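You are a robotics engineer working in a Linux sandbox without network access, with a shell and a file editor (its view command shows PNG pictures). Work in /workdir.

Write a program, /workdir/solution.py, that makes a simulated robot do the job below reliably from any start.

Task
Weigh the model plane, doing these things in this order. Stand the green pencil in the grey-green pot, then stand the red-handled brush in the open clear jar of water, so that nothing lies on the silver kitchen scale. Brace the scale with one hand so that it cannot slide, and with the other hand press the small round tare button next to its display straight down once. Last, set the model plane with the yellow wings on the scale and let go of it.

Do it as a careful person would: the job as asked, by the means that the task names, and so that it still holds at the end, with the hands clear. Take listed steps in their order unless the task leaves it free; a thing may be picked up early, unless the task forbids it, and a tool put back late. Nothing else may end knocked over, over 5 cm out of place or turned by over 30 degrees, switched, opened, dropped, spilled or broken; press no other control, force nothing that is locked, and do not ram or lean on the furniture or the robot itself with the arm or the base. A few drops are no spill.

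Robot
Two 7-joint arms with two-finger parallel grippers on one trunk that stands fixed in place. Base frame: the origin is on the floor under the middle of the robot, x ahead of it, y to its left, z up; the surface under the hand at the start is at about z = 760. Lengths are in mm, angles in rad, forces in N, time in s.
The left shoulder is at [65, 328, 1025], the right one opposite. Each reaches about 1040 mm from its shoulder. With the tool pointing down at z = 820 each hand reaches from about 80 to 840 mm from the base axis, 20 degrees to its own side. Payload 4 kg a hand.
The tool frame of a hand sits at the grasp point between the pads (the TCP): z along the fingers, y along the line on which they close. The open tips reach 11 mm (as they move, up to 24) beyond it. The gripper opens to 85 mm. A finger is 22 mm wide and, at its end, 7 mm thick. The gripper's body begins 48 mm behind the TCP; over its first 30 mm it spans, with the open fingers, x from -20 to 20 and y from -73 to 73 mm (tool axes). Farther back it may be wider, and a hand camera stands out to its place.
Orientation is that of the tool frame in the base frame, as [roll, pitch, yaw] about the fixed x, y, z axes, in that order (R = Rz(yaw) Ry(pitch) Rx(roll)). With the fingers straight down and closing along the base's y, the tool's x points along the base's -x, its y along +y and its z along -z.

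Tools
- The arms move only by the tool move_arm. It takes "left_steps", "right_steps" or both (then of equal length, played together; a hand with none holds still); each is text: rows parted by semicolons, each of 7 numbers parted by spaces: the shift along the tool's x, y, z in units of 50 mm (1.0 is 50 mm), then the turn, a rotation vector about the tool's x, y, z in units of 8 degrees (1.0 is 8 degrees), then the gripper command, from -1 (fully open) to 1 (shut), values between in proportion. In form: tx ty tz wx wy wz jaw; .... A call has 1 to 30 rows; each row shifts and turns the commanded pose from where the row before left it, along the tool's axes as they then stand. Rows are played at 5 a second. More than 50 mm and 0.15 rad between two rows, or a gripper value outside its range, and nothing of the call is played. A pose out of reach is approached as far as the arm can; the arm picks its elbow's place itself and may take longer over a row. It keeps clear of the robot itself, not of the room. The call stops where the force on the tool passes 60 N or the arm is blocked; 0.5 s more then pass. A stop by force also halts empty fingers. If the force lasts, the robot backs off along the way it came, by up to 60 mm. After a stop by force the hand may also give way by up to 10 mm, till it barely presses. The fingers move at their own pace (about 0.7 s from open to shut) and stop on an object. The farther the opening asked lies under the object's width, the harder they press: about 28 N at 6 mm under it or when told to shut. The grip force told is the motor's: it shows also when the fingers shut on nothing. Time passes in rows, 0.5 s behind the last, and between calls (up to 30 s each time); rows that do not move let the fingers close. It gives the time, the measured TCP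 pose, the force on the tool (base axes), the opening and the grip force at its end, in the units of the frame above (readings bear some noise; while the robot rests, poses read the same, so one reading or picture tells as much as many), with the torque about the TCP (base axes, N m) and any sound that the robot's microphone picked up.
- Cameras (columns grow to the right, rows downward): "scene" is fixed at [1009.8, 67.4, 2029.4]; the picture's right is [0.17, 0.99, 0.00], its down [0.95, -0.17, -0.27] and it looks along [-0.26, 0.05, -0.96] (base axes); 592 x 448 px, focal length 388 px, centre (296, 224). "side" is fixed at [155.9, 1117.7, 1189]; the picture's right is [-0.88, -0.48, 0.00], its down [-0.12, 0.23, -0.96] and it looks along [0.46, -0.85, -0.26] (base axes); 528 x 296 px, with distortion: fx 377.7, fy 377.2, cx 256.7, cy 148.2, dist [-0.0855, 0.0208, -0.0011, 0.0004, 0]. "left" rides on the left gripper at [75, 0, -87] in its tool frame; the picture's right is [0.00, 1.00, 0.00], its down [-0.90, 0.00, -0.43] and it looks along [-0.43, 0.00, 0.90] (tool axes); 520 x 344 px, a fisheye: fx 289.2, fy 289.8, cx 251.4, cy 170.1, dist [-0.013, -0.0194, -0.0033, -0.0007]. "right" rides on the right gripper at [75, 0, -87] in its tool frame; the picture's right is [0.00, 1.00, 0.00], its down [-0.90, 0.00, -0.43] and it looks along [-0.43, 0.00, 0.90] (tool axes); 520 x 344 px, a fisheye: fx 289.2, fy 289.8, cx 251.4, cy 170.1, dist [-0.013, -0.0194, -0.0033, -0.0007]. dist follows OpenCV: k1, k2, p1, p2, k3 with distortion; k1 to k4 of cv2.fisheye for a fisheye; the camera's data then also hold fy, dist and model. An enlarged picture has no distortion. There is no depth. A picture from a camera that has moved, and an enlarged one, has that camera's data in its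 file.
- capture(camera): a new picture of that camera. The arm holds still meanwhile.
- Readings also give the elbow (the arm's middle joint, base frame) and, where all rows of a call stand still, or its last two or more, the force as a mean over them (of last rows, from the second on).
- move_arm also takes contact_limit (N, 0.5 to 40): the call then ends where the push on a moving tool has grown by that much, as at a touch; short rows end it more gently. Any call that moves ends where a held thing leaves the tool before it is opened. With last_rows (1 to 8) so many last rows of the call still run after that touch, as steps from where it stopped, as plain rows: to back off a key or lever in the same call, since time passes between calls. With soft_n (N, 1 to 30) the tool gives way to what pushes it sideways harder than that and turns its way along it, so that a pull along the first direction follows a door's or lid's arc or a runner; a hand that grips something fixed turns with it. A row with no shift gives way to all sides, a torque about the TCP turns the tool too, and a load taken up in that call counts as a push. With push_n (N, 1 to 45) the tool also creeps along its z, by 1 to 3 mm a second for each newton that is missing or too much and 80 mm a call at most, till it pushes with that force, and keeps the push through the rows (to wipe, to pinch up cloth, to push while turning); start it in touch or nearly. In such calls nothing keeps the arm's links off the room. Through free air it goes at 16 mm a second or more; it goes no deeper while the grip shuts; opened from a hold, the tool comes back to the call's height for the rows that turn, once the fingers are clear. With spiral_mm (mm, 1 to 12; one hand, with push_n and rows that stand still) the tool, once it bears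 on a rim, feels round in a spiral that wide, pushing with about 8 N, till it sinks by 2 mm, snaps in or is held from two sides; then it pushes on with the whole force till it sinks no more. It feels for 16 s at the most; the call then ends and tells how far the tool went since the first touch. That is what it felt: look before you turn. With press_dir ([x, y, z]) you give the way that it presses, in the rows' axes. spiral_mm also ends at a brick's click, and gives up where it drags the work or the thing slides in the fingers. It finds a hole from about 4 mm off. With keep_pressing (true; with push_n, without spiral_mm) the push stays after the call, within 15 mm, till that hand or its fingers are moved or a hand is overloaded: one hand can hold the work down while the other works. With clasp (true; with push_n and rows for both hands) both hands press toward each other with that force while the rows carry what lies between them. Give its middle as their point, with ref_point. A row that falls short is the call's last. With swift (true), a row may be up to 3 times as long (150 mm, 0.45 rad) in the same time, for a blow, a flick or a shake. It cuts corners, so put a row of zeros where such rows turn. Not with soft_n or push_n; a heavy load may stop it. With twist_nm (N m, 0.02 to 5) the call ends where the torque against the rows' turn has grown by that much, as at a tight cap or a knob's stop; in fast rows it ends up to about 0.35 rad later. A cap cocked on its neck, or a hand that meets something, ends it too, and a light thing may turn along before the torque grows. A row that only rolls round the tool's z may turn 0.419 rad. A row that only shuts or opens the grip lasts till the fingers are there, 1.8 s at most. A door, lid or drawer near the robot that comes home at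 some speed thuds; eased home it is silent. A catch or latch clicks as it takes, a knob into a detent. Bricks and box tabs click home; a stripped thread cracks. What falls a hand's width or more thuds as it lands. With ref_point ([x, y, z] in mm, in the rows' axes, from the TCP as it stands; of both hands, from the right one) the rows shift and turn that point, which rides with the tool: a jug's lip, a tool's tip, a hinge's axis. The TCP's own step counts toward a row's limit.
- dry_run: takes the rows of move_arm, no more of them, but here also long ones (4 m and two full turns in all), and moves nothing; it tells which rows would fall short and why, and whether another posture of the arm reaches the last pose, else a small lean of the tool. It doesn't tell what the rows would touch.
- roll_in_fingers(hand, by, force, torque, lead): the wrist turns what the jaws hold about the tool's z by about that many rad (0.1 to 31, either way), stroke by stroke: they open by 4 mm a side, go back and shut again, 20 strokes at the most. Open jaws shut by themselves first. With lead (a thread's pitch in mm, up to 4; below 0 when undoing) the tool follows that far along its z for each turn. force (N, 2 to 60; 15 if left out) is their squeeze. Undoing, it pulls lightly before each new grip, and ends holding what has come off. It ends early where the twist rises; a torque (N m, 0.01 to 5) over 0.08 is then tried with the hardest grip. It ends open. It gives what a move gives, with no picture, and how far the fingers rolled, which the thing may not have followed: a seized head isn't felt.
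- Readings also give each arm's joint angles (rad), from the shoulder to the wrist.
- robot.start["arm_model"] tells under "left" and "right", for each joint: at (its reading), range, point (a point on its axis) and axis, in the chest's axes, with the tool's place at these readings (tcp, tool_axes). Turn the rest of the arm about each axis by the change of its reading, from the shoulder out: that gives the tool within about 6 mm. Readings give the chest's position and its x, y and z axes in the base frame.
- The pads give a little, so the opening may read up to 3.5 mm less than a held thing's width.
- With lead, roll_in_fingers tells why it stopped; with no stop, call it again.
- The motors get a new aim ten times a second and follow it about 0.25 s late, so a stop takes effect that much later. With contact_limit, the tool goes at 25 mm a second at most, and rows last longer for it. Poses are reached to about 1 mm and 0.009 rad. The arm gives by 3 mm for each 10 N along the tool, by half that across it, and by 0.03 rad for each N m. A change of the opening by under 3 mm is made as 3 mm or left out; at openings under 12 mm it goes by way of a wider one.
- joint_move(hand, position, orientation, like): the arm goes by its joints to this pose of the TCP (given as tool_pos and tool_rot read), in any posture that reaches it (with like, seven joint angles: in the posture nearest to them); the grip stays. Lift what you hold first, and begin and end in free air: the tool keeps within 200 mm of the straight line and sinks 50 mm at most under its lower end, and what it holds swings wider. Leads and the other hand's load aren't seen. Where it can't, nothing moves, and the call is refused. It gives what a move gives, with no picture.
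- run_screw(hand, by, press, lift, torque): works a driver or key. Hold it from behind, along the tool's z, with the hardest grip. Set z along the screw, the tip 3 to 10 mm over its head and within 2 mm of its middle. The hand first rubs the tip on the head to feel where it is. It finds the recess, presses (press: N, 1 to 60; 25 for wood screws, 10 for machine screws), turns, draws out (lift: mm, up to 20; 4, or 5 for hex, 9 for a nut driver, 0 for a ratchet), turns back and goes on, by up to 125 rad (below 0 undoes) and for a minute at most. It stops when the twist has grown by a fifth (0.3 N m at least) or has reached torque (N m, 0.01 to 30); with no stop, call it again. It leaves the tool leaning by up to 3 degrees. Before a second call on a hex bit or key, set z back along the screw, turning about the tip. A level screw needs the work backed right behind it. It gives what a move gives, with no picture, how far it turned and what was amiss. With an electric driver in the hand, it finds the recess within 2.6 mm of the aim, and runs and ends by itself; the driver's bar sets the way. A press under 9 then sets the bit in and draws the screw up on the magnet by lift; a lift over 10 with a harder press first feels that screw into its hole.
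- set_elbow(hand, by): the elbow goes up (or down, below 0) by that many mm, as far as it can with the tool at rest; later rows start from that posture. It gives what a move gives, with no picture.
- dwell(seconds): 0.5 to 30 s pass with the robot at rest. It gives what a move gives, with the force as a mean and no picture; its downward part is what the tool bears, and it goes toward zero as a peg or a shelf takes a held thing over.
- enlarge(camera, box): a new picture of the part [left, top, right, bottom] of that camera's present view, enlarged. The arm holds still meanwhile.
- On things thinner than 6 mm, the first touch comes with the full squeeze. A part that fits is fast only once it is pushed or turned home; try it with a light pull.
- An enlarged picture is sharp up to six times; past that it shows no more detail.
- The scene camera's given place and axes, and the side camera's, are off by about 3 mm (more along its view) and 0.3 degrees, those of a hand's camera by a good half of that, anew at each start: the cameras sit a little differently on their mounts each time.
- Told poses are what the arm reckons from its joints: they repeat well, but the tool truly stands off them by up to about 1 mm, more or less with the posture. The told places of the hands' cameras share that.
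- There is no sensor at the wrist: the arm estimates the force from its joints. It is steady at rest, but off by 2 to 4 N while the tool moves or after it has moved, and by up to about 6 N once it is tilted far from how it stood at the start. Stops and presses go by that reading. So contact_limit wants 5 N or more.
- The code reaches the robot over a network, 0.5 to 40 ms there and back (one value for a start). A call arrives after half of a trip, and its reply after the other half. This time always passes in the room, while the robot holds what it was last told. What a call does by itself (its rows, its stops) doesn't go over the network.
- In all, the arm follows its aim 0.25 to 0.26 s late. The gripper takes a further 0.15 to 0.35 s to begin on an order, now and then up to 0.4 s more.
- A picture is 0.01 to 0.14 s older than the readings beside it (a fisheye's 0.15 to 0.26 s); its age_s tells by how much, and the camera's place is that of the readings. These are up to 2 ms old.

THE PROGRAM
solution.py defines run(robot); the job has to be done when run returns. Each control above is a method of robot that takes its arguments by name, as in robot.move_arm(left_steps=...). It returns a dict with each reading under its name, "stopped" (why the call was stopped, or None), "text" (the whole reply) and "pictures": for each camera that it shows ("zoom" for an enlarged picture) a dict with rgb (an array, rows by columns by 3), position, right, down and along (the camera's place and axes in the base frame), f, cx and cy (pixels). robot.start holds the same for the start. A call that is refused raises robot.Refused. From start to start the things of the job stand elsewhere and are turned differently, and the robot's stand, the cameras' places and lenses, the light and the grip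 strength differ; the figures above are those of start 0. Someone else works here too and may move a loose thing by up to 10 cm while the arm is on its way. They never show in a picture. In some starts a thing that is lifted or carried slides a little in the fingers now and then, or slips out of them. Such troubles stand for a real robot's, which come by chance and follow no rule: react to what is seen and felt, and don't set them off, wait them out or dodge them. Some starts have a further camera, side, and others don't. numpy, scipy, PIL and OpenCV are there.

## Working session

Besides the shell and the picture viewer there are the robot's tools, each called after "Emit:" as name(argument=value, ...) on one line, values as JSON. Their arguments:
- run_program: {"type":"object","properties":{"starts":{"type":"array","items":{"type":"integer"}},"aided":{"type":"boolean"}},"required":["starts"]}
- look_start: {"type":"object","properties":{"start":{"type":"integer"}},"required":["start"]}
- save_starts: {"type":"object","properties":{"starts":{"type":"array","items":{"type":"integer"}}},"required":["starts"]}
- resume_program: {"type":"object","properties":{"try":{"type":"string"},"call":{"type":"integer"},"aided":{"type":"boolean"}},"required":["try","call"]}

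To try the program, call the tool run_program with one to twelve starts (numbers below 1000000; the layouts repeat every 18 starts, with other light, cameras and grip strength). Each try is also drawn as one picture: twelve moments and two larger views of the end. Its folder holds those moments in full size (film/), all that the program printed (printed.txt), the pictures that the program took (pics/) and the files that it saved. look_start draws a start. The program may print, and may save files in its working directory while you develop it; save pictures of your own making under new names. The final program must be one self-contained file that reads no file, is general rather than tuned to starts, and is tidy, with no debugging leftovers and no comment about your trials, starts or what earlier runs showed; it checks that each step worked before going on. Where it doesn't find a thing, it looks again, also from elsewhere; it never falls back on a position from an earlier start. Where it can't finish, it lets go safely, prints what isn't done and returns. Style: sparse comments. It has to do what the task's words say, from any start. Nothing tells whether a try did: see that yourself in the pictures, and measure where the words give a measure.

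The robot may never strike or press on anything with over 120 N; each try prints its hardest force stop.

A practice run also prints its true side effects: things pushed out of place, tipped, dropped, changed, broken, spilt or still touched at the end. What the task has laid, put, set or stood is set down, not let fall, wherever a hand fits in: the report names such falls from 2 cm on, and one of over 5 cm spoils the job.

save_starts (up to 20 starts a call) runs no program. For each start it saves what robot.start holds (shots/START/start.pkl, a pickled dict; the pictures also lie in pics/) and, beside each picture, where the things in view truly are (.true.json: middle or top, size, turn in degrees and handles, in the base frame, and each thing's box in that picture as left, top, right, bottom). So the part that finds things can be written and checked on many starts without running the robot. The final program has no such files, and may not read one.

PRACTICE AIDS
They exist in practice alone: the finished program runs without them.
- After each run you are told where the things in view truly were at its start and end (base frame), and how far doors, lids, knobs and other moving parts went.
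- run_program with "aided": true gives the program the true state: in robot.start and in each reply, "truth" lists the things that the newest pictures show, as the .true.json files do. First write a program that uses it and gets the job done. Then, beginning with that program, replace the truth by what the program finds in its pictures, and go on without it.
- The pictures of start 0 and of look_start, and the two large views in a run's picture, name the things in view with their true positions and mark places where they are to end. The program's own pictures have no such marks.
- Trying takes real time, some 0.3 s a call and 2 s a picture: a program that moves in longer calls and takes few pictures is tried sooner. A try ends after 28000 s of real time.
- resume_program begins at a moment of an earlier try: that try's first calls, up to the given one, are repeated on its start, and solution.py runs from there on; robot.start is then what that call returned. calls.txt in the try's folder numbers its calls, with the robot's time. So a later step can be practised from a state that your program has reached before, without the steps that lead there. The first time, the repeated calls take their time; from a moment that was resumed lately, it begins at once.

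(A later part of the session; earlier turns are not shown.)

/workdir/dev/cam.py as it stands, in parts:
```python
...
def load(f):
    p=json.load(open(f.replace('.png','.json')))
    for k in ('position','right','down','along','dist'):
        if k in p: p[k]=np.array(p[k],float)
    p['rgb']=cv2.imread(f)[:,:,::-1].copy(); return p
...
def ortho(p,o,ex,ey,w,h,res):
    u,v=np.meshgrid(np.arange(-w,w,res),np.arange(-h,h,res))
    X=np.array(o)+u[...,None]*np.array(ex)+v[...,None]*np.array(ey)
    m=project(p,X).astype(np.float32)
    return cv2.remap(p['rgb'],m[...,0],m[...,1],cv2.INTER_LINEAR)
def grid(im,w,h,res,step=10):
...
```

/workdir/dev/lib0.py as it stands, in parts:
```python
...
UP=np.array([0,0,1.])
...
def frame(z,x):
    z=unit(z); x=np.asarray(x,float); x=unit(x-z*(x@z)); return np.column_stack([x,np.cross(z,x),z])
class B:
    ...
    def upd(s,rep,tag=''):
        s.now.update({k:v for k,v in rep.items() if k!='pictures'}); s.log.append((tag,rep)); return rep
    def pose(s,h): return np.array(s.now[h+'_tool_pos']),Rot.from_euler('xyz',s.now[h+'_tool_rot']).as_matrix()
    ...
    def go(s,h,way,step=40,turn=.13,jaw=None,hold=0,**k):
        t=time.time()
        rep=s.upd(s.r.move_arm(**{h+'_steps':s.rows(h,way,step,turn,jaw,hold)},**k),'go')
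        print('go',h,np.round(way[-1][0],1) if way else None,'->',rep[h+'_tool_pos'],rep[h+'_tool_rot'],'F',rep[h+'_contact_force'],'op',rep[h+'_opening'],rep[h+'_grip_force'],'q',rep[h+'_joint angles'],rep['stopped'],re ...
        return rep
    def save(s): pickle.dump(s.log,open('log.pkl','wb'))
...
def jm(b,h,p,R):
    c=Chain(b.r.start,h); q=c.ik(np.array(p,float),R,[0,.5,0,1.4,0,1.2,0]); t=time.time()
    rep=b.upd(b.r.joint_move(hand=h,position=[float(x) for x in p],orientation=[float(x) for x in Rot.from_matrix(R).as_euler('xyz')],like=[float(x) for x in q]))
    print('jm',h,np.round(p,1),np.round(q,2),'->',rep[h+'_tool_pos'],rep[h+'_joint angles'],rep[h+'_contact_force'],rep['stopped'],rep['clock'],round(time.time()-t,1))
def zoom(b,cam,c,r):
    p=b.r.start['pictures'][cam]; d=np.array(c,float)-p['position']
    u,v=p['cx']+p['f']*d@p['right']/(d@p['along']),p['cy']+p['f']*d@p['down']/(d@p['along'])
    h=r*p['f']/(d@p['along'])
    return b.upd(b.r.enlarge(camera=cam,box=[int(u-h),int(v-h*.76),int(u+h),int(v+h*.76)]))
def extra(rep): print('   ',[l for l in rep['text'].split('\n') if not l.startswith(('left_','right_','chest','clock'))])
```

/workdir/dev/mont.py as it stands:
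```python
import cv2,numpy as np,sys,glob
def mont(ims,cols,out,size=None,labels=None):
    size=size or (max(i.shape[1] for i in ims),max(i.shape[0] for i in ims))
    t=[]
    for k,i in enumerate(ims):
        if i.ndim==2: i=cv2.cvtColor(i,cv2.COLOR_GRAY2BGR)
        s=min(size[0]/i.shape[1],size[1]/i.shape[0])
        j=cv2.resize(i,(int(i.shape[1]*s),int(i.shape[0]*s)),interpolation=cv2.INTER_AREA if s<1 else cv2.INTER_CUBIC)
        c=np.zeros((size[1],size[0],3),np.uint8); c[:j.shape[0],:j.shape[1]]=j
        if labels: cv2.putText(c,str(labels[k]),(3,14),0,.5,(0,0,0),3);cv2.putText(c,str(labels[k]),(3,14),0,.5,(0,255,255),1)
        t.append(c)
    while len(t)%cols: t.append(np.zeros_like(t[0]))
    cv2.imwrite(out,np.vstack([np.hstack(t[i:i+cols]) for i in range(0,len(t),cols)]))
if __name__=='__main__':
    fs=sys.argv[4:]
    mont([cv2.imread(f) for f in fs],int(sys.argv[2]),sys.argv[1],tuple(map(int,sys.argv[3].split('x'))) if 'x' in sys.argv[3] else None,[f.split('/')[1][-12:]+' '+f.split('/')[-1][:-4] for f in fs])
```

View /workdir/runs/004_start0/film.png

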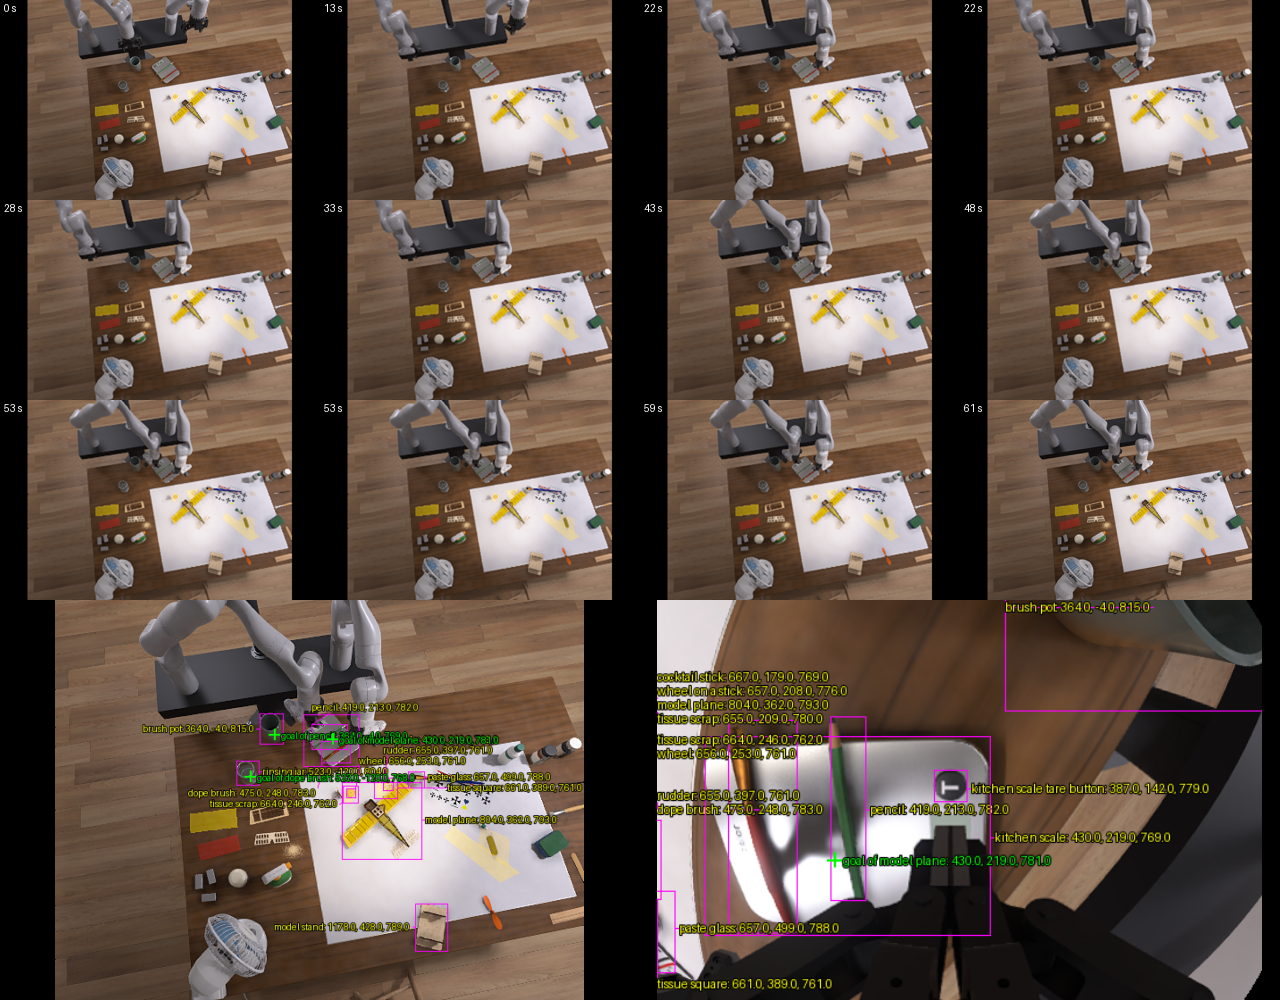

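Emit:
run_program(starts=[0], aided=true)

```text
start 0: the program ran to its end; ended at 84 s after 67 calls; force stops 0; side effects: none; picture: runs/005_start0/film.png
truly, at the start (base frame, mm): pencil middle [419.0, 213.0, 782.0], turned -63.0 degrees; brush pot middle [364.0, -4.0, 815.0], turned 45.0 degrees; model stand middle [1178.0, 428.0, 789.0], turned 66.0 degrees; dope brush middle [475.0, 248.0, 783.0], turned -63.0 degrees; rinsing jar middle [523.0, -120.0, 804.0], turned 104.0 degrees; kitchen scale middle [430.0, 219.0, 769.0], turned -63.0 degrees; kitchen scale tare button middle [387.0, 142.0, 779.0], slid to -0.0 (shut 0.0, open 2.0); model plane middle [804.0, 362.0, 793.0], turned -58.0 degrees; wing frame middle [680.0, -70.0, 762.0], turned -86.0 degrees; tissue scrap middle [655.0, 209.0, 780.0], its own corners [[628.0, 196.0, 793.0], [680.0, 213.0, 801.0], [679.0, 227.0, 768.0], [629.0, 211.0, 761.0]], 41% lying open
truly, at the end (base frame, mm): pencil middle [419.0, 213.0, 782.0], turned -63.0 degrees; brush pot middle [364.0, -4.0, 815.0], turned 45.0 degrees; model stand middle [1178.0, 428.0, 789.0], turned 66.0 degrees; dope brush middle [475.0, 248.0, 783.0], turned -63.0 degrees; rinsing jar middle [523.0, -120.0, 804.0], turned 104.0 degrees; kitchen scale middle [430.0, 219.0, 769.0], turned -63.0 degrees; kitchen scale tare button middle [387.0, 142.0, 779.0], slid to -0.0 (shut 0.0, open 2.0); model plane middle [804.0, 362.0, 793.0], turned -58.0 degrees; wheel middle [656.0, 253.0, 761.0], turned -70.0 degrees; tissue scrap middle [664.0, 246.0, 762.0], its own corners [[653.0, 282.0, 762.0], [624.0, 249.0, 761.0], [681.0, 212.0, 760.0], [700.0, 242.0, 761.0]], 100% lying open; tissue scrap middle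 [655.0, 209.0, 780.0], its own corners [[628.0, 196.0, 793.0], [680.0, 213.0, 801.0], [679.0, 227.0, 768.0], [629.0, 211.0, 761.0]], 41% lying open; wheel on a stick middle [657.0, 208.0, 776.0], turned 17.0 degrees; rudder middle [655.0, 397.0, 761.0], turned -88.0 degrees; tissue square middle [661.0, 389.0, 761.0], its own corners [[624.0, 432.0, 760.0], [625.0, 347.0, 760.0], [699.0, 350.0, 760.0], [696.0, 427.0, 760.0]], 100% lying open; cocktail stick middle [667.0, 179.0, 769.0], turned 17.0 degrees; paste glass middle [657.0, 499.0, 788.0], turned -90.0 degrees
truly, parts that move: kitchen scale tare button slides from 0 (shut) to 2 (open) mm: -0 at the start, -0 to 1.8 on the way, -0 at the end
left [476.3 304.3 803. ] -> [476.7, 305.3, 802.3] [-3.136, 0.0, 0.47] F [-1.2, 3.0, 1.9] op 0.0 21.3 q [0.082, 0.606, 0.031, 1.932, -0.023, 0.607, -0.506] None 24.6 [] 3.1
PIC 0 step [-1.3, 3.0, 4.0] [477.0, 305.3, 802.3] [-0.1, -1.5, 0.8]
PIC 1 step [-2.0, 3.1, 6.3] [476.9, 305.3, 802.3] [0.0, -1.5, 0.8]
PIC 2 step [-2.7, 3.2, 8.5] [476.9, 305.3, 802.2] [-0.1, -1.4, 0.7]
PIC 3 step [-3.2, 3.2, 10.7] [476.9, 305.3, 802.2] [-0.2, -1.5, 0.7]
PIC 4 step [-3.9, 3.3, 12.9] [476.9, 305.3, 802.2] [-0.1, -1.5, 0.8]
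PIC 5 step [-4.4, 3.3, 15.0] [476.9, 305.3, 802.2] [-0.1, -1.5, 0.8]
go left [447.8 228.1 803. ] -> [448.6, 228.0, 803.5] [-3.14, -0.004, 0.469] F [-0.5, 0.4, 0.8] op 0.0 21.4 q [0.264, 0.579, 0.01, 1.988, -0.005, 0.572, -0.719] None 41.3 [] 2.6
PIC 6 step [-0.5, 0.2, 0.7] [448.4, 227.9, 802.5] [-0.3, -1.0, 1.3]
PIC 7 step [0.1, -0.1, 2.9] [448.7, 227.9, 802.3] [-0.4, -1.0, 1.3]
PIC 8 step [-1.0, 0.4, 5.8] [448.7, 227.9, 802.2] [-0.4, -1.0, 1.2]
PIC 9 step [-1.5, 0.4, 8.0] [448.7, 227.9, 802.2] [-0.4, -1.0, 1.3]
PIC 10 step [-2.0, 0.5, 10.3] [448.7, 227.9, 802.2] [-0.4, -1.0, 1.3]
PIC 11 step [-2.6, 0.8, 12.5] [448.7, 227.9, 802.2] [-0.3, -1.0, 1.2]
go left [476.3 304.3 803. ] -> [476.0, 304.5, 802.5] [3.136, 0.002, 0.478] F [-0.7, 2.0, 0.4] op 0.0 21.3 q [0.063, 0.602, 0.01, 1.937, -0.019, 0.6, -0.515] None 58.0 [] 2.7
go left None -> [476.2, 304.4, 802.2] [3.136, 0.0, 0.478] F [-2.0, 2.2, 4.8] op 0.0 18.0 q [0.065, 0.604, 0.012, 1.939, -0.019, 0.597, -0.517] None 60.6 [] 3.5
PIC 12 push6 [-2.1, 2.2, 5.0] [476.2, 304.4, 802.2] [0.5, -0.4, 1.0]
jm right [387. 142. 905.] [ 0.96  0.74  0.    1.22  0.    1.18 -2.06] -> [386.1, 142.0, 904.3] [0.974, 0.74, 0.016, 1.225, -0.007, 1.176, -2.059] [0.3, -0.5, 1.2] None 67.5 9.1
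go right [387. 142. 808.] -> [386.7, 142.1, 807.9] [3.141, -0.003, -1.101] F [0.2, -0.6, 2.5] op 0.0 22.5 q [0.976, 0.859, 0.023, 1.332, -0.017, 0.953, -2.054] None 69.8 [] 3.9
PIC 13 before [-2.5, 2.3, 6.8] [476.2, 304.4, 802.2] [0.2, -0.6, 2.5]
    ["right joints allow a turn about the tool's z of: [1.571, -5.76]", 'heard: click']
PIC 14 down [-2.7, 2.2, 6.9] [476.2, 304.4, 802.2] [1.1, -0.9, 4.0]
    ["right joints allow a turn about the tool's z of: [1.571, -5.76]"]
PIC 15 up [-2.6, 2.4, 6.9] [476.2, 304.4, 802.2] [0.3, -0.9, 0.5]
PIC 16 later [-2.5, 2.4, 6.9] [476.2, 304.4, 802.2] [0.4, -1.0, 0.4]
PIC 17 free [-0.3, 2.9, -0.6] [476.1, 304.1, 839.5] [0.6, -0.9, 0.3]
PIC 18 later [-0.3, 2.8, -0.2] [476.2, 304.1, 839.5] [0.5, -0.9, 0.3]
```

```bash
cd /workdir && python3 dev/mont.py view/a.png 6 200x112 $(ls runs/005_start0/pics/*.png | grep -v 000_)
```

```text
(no output)
```

View /workdir/view/a.png

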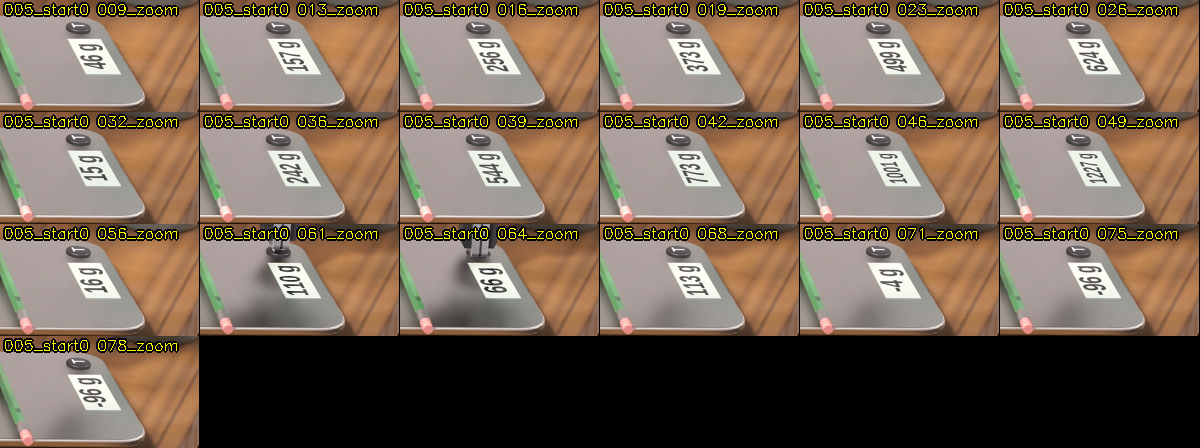

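```bash
cd /workdir && cat dev/lib0.py - > solution.py <<'E'
def run(robot):
    b=B(robot)
    T={t['name']:t for t in robot.start['truth']}
    c=np.array(T['kitchen scale']['centre']);c[2]=778; y=np.radians(T['kitchen scale']['yaw']); ex=np.array([np.cos(y),np.sin(y),0]); ey=np.cross(UP,ex)
    bt=np.array(T['kitchen scale tare button']['handles'][0])
    n=[0]
    def disp(tag):
        zoom(b,'scene',c-ey*73,90); r=b.now; print('PIC',n[0],tag,r['left_contact_force'],r['left_tool_pos'],r['right_contact_force']); n[0]+=1
    def rel(h,dz,**k):
        v=b.pose(h)[1].T@UP*-dz/50
        return b.upd(robot.move_arm(**{h+'_steps':f'{v[0]} {v[1]} {v[2]} 0 0 0 1'+'; 0 0 0 0 0 0 1'*5},**k))
    b.go('left',[],jaw=1,hold=1);b.go('right',[],jaw=1,hold=1)
    jm(b,'right',[350,-250,1000],frame(-UP,[1,0,0]))
    zoom(b,'scene',c,150)
    a=np.radians(35)
    RL=frame(-UP*np.cos(a)+ex*np.sin(a),ex); off=-RL@np.array([-11,0,24.2])
    jm(b,'left',c-ex*58-ey*75+off+UP*60,RL)
    for u,v in ((-58,-75),(-58,-62),(-58,-54),(-58,-46),(-58,-38),(-71,20),(-66,20),(-61,20)):
        pl=c+ex*u+ey*v+off
        b.go('left',[(pl+UP*30,RL),(pl+UP*2,RL)],step=15,hold=2)
        rel('left',5); disp((u,v))
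        rel('left',-35)
    pl=c-ex*58-ey*75+off
    b.go('left',[(pl+UP*30,RL),(pl+UP*2,RL)],step=15,hold=2)
    b.go('left',[],hold=10,push_n=10,keep_pressing=True,press_dir=[float(x) for x in RL.T@-UP])
    disp('push')
    RR=frame(-UP,ex); pr=bt+UP*24
    jm(b,'right',pr+UP*100+ex*50,RR)
    b.go('right',[(pr+UP*30,RR),(pr+UP*3,RR)],step=15,hold=2)
    disp('before')
    extra(rel('right',7)); disp('down')
    extra(rel('right',-40)); disp('up')
    robot.dwell(seconds=2); disp('later')
    rel('left',-20); disp('free')
    robot.dwell(seconds=2); disp('later')
    zoom(b,'side',c+UP*80,250)
    b.save()
E
```

```text
(no output)
```

Emit:
run_program(starts=[0], aided=true)

```text
start 0: the program crashed; ended at 13 s after 5 calls; force stops 0; side effects: none; picture: runs/006_start0/film.png
truly, at the start (base frame, mm): pencil middle [419.0, 213.0, 782.0], turned -63.0 degrees; brush pot middle [364.0, -4.0, 815.0], turned 45.0 degrees; model stand middle [1178.0, 428.0, 789.0], turned 66.0 degrees; dope brush middle [475.0, 248.0, 783.0], turned -63.0 degrees; rinsing jar middle [523.0, -120.0, 804.0], turned 104.0 degrees; kitchen scale middle [430.0, 219.0, 769.0], turned -63.0 degrees; kitchen scale tare button middle [387.0, 142.0, 779.0], slid to -0.0 (shut 0.0, open 2.0); model plane middle [804.0, 362.0, 793.0], turned -58.0 degrees; wing frame middle [680.0, -70.0, 762.0], turned -86.0 degrees; tissue scrap middle [655.0, 209.0, 780.0], its own corners [[628.0, 196.0, 793.0], [680.0, 213.0, 801.0], [679.0, 227.0, 768.0], [629.0, 211.0, 761.0]], 41% lying open
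truly, at the end (base frame, mm): pencil middle [419.0, 213.0, 782.0], turned -63.0 degrees; brush pot middle [364.0, -4.0, 815.0], turned 45.0 degrees; model stand middle [1178.0, 428.0, 789.0], turned 66.0 degrees; dope brush middle [475.0, 248.0, 783.0], turned -63.0 degrees; rinsing jar middle [523.0, -120.0, 804.0], turned 104.0 degrees; kitchen scale middle [430.0, 219.0, 769.0], turned -63.0 degrees; kitchen scale tare button middle [387.0, 142.0, 779.0], slid to -0.0 (shut 0.0, open 2.0); model plane middle [804.0, 362.0, 793.0], turned -58.0 degrees; wing tissue middle [670.0, -275.0, 760.0], its own corners [[638.0, -185.0, 760.0], [628.0, -360.0, 760.0], [702.0, -364.0, 760.0], [712.0, -189.0, 760.0]], 100% lying open; wing frame middle [680.0, -70.0, 762.0], turned -86.0 degrees
truly, parts that move: kitchen scale tare button slides from 0 (shut) to 2 (open) mm: -0 at the start, -0 to -0 on the way, -0 at the end
go left None -> [395.5, 373.2, 1159.0] [-3.14, 0.004, 3.142] F [0.2, 0.1, 0.2] op 0.0 21.3 q [1.929, -0.613, 1.199, 1.464, 0.595, 1.868, 2.536] None 1.7 [] 1.3
go right None -> [376.0, -1.2, 1060.9] [-3.141, 0.0, 3.141] F [0.0, 0.0, 0.0] op 0.0 22.7 q [0.796, 0.354, -0.009, 1.374, 0.003, 1.414, 2.337] None 4.3 [] 2.0
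jm right [ 350 -250 1000] [ 0.27  0.04  0.    1.98  0.    1.12 -0.27] -> [349.8, -250.3, 1000.2] [0.401, 0.037, 0.148, 1.979, -0.012, 1.126, -0.244] [0.7, -0.7, 1.0] None 12.5 7.3
Traceback (most recent call last):
  File "solution.py", line 76, in run
    jm(b,'left',c-ex*58-ey*75+off+UP*60,RL)
    ~~^^^^^^^^^^^^^^^^^^^^^^^^^^^^^^^^^^^^^
  File "solution.py", line 52, in jm
    rep=b.upd(b.r.joint_move(hand=h,position=[float(x) for x in p],orientation=[float(x) for x in Rot.from_matrix(R).as_euler('xyz')],like=[float(x) for x in q]))
              ~~~~~~~~~~~~~~^^^^^^^^^^^^^^^^^^^^^^^^^^^^^^^^^^^^^^^^^^^^^^^^^^^^^^^^^^^^^^^^^^^^^^^^^^^^^^^^^^^^^^^^^^^^^^^^^^^^^^^^^^^^^^^^^^^^^^^^^^^^^^^^^^^^^
Refused: it found no way there; nothing moved
```

```bash
cd /workdir && grep PIC runs/006_start0/printed.txt | head -9; python3 dev/mont.py view/a.png 6 240x182 $(ls runs/006_start0/pics/*.png | grep -v 000_); cd dev;  python3 -c "
from cam import *
y=np.radians(-63);ex=np.array([np.cos(y),np.sin(y),0]);U=np.array([0,0,1.]);ey=np.cross(U,ex);c=np.array([430,219,778.])
f=sorted(glob.glob('../runs/006_start0/pics/*zoom.png'))[0]
a=grid(ortho(load(f),c,ex,-ey,120,110,.3),120,110,.3)
cv2.imwrite('../view/b.png',a)
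"
```

```text
(no output)
```

View /workdir/view/a.png

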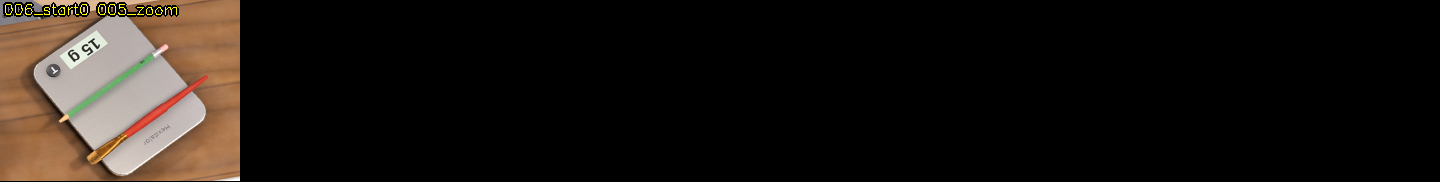

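View /workdir/view/b.png

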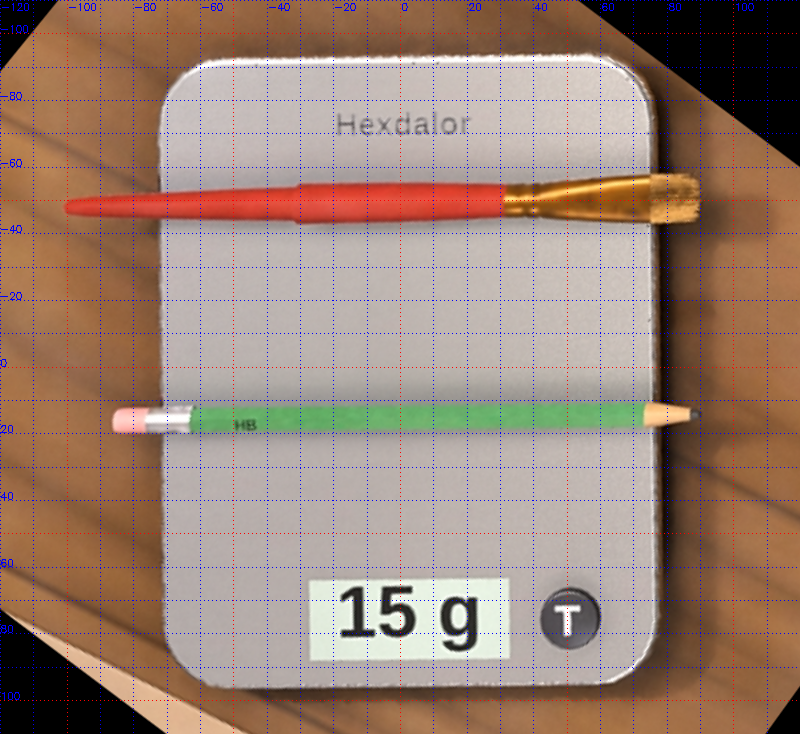

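Emit:
run_program(starts=[1], aided=true)

```text
start 1: the program ran to its end; ended at 82 s after 54 calls; force stops 0; side effects: none; picture: runs/007_start1/film.png
truly, at the start (base frame, mm): pencil middle [469.0, 1.0, 782.0], turned -81.0 degrees; brush pot middle [568.0, -305.0, 815.0], turned -113.0 degrees; model stand middle [1188.0, 275.0, 789.0], turned -20.0 degrees; dope brush middle [533.0, 16.0, 783.0], turned -81.0 degrees; rinsing jar middle [380.0, -269.0, 804.0], turned -37.0 degrees; kitchen scale middle [481.0, 3.0, 769.0], turned -81.0 degrees; kitchen scale tare button middle [416.0, -57.0, 779.0], slid to -0.0 (shut 0.0, open 2.0); model plane middle [804.0, 362.0, 793.0], turned -58.0 degrees; tissue scrap middle [655.0, 209.0, 780.0], its own corners [[628.0, 196.0, 793.0], [680.0, 213.0, 801.0], [679.0, 227.0, 768.0], [629.0, 211.0, 761.0]], 41% lying open; wheel on a stick middle [657.0, 208.0, 776.0], turned 17.0 degrees; wheel middle [656.0, 253.0, 761.0], turned -70.0 degrees; tissue scrap middle [664.0, 246.0, 762.0], its own corners [[653.0, 282.0, 762.0], [624.0, 249.0, 761.0], [681.0, 212.0, 760.0], [700.0, 242.0, 761.0]], 100% lying open
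truly, at the end (base frame, mm): pencil middle [469.0, 1.0, 782.0], turned -81.0 degrees; brush pot middle [568.0, -305.0, 815.0], turned -113.0 degrees; model stand middle [1188.0, 275.0, 789.0], turned -20.0 degrees; dope brush middle [533.0, 16.0, 783.0], turned -81.0 degrees; rinsing jar middle [380.0, -269.0, 804.0], turned -37.0 degrees; kitchen scale middle [481.0, 3.0, 769.0], turned -81.0 degrees; kitchen scale tare button middle [416.0, -57.0, 779.0], slid to -0.0 (shut 0.0, open 2.0); model plane middle [804.0, 362.0, 793.0], turned -58.0 degrees; wing frame middle [680.0, -69.0, 762.0], turned -86.0 degrees; cocktail stick middle [667.0, 179.0, 769.0], turned 17.0 degrees; tissue scrap middle [655.0, 209.0, 780.0], its own corners [[628.0, 196.0, 793.0], [680.0, 213.0, 801.0], [679.0, 227.0, 768.0], [629.0, 211.0, 761.0]], 41% lying open; wheel on a stick middle [657.0, 208.0, 776.0], turned 17.0 degrees; wheel middle [656.0, 253.0, 761.0], turned -70.0 degrees; tissue scrap middle [664.0, 246.0, 762.0], its own corners [[653.0, 282.0, 762.0], [624.0, 249.0, 761.0], [681.0, 212.0, 760.0], [700.0, 242.0, 761.0]], 100% lying open; wing tissue middle [670.0, -275.0, 760.0], its own corners [[638.0, -185.0, 760.0], [628.0, -360.0, 760.0], [702.0, -364.0, 760.0], [712.0, -189.0, 760.0]], 100% lying open; tailplane frame middle [775.0, -70.0, 761.0], turned -95.0 degrees
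truly, parts that move: kitchen scale tare button slides from 0 (shut) to 2 (open) mm: -0 at the start, -0 to 2 on the way, -0 at the end
.4] op 0.0 21.5 q [0.305, 0.653, 0.044, 2.18, -1.534, 0.579, 2.583] None 33.9 [] 1.8
PIC 3 (-58, -46) [-0.6, -1.2, 6.1] [425.8, 57.8, 803.8] [-0.3, -0.1, -1.8]
go left [433.6  59.2 806.1] -> [433.8, 58.8, 806.2] [-3.14, -0.616, -1.416] F [-0.1, 0.6, -0.2] op 0.0 21.7 q [0.29, 0.661, 0.033, 2.159, -1.515, 0.576, 2.567] None 38.9 [] 1.7
PIC 4 (-58, -38) [-0.7, 1.0, 4.7] [433.7, 58.7, 803.7] [-1.0, -0.7, -1.3]
go left [488.9  81.1 806.1] -> [488.7, 80.4, 805.7] [3.134, -0.607, -1.41] F [-1.0, -0.8, -0.4] op 0.0 21.7 q [0.25, 0.71, 0.098, 1.99, -1.286, 0.665, 2.37] None 44.5 [] 2.1
PIC 5 (-71, 20) [-2.9, 0.8, 5.7] [488.8, 80.3, 803.9] [-0.1, -0.8, -0.8]
go left [489.7  76.1 806.1] -> [490.3, 76.2, 805.6] [-3.138, -0.616, -1.418] F [-1.2, -0.3, -1.0] op 0.0 22.0 q [0.255, 0.714, 0.096, 1.991, -1.314, 0.661, 2.396] None 49.5 [] 1.4
PIC 6 (-66, 20) [-2.1, -0.4, 6.5] [490.3, 76.1, 803.9] [-0.6, -0.6, 0.1]
go left [490.4  71.2 806.1] -> [490.5, 70.6, 805.8] [3.135, -0.606, -1.41] F [-1.3, -1.6, -0.6] op 0.0 22.3 q [0.265, 0.712, 0.087, 1.977, -1.283, 0.651, 2.344] None 54.5 [] 1.6
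PIC 7 (-61, 20) [-2.8, -0.5, 4.7] [490.4, 70.4, 803.9] [-0.4, -0.5, -0.9]
go left [397.1  53.4 806.1] -> [397.4, 52.2, 805.9] [-3.136, -0.607, -1.417] F [1.2, 0.1, 0.1] op 0.0 22.0 q [0.328, 0.63, 0.01, 2.264, -1.679, 0.539, 2.705] None 60.7 [] 2.6
go left None -> [397.3, 52.4, 803.9] [-3.133, -0.614, -1.419] F [-1.8, 1.4, 9.8] op 0.0 19.1 q [0.325, 0.641, 0.014, 2.269, -1.705, 0.552, 2.742] None 63.2 [] 4.1
PIC 8 push [-1.8, 1.4, 9.8] [397.3, 52.4, 803.9] [-0.4, -0.5, -1.2]
jm right [ 423.8 -106.4  905. ] [ 0.55  0.44  0.    1.79 -0.    0.92 -1.96] -> [423.5, -106.0, 905.0] [0.578, 0.435, 0.04, 1.792, -0.023, 0.915, -1.937] [-0.5, -0.1, -0.1] None 68.8 9.2
go right [416. -57. 808.] -> [416.4, -56.7, 807.8] [3.14, 0.0, -1.421] F [-1.5, -0.6, 0.2] op 0.0 23.3 q [0.663, 0.642, 0.019, 1.82, -0.017, 0.681, -2.054] None 71.3 [] 4.3
PIC 9 before [-1.7, 1.3, 9.8] [397.3, 52.4, 803.9] [-1.5, -0.6, 0.2]
    ["right joints allow a turn about the tool's z of: [1.92, -6.109]", 'heard: click']
PIC 10 down [-1.6, 1.3, 9.7] [397.3, 52.4, 803.9] [-2.2, 0.4, 0.9]
    ["right joints allow a turn about the tool's z of: [1.92, -6.109]"]
PIC 11 up [-1.7, 1.3, 9.7] [397.3, 52.4, 803.9] [0.5, -2.1, -0.9]
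PIC 12 later [-1.7, 1.3, 9.7] [397.3, 52.4, 803.9] [0.5, -2.1, -0.9]
PIC 13 free [-0.8, -1.7, -1.4] [397.2, 53.0, 819.4] [0.3, -2.0, -0.9]
PIC 14 later [-0.8, -1.7, -1.4] [397.2, 53.0, 819.4] [0.3, -2.0, -0.9]
```

```bash
cd /workdir && grep PIC runs/007_start1/printed.txt | head -9; python3 dev/mont.py view/a.png 6 240x182 $(ls runs/007_start1/pics/*.png | grep -v 000_)
```

```text
PIC 0 (-58, -75) [-1.0, 0.6, 4.3] [397.0, 53.2, 803.7] [-0.8, 0.8, -1.0]
PIC 1 (-58, -62) [-2.6, 0.6, 8.9] [409.6, 55.1, 803.8] [-0.6, 1.0, -1.0]
PIC 2 (-58, -54) [-0.2, 0.0, 6.9] [418.0, 56.4, 803.9] [-0.5, 1.2, -1.6]
PIC 3 (-58, -46) [-0.6, -1.2, 6.1] [425.8, 57.8, 803.8] [-0.3, -0.1, -1.8]
PIC 4 (-58, -38) [-0.7, 1.0, 4.7] [433.7, 58.7, 803.7] [-1.0, -0.7, -1.3]
PIC 5 (-71, 20) [-2.9, 0.8, 5.7] [488.8, 80.3, 803.9] [-0.1, -0.8, -0.8]
PIC 6 (-66, 20) [-2.1, -0.4, 6.5] [490.3, 76.1, 803.9] [-0.6, -0.6, 0.1]
PIC 7 (-61, 20) [-2.8, -0.5, 4.7] [490.4, 70.4, 803.9] [-0.4, -0.5, -0.9]
PIC 8 push [-1.8, 1.4, 9.8] [397.3, 52.4, 803.9] [-0.4, -0.5, -1.2]
```

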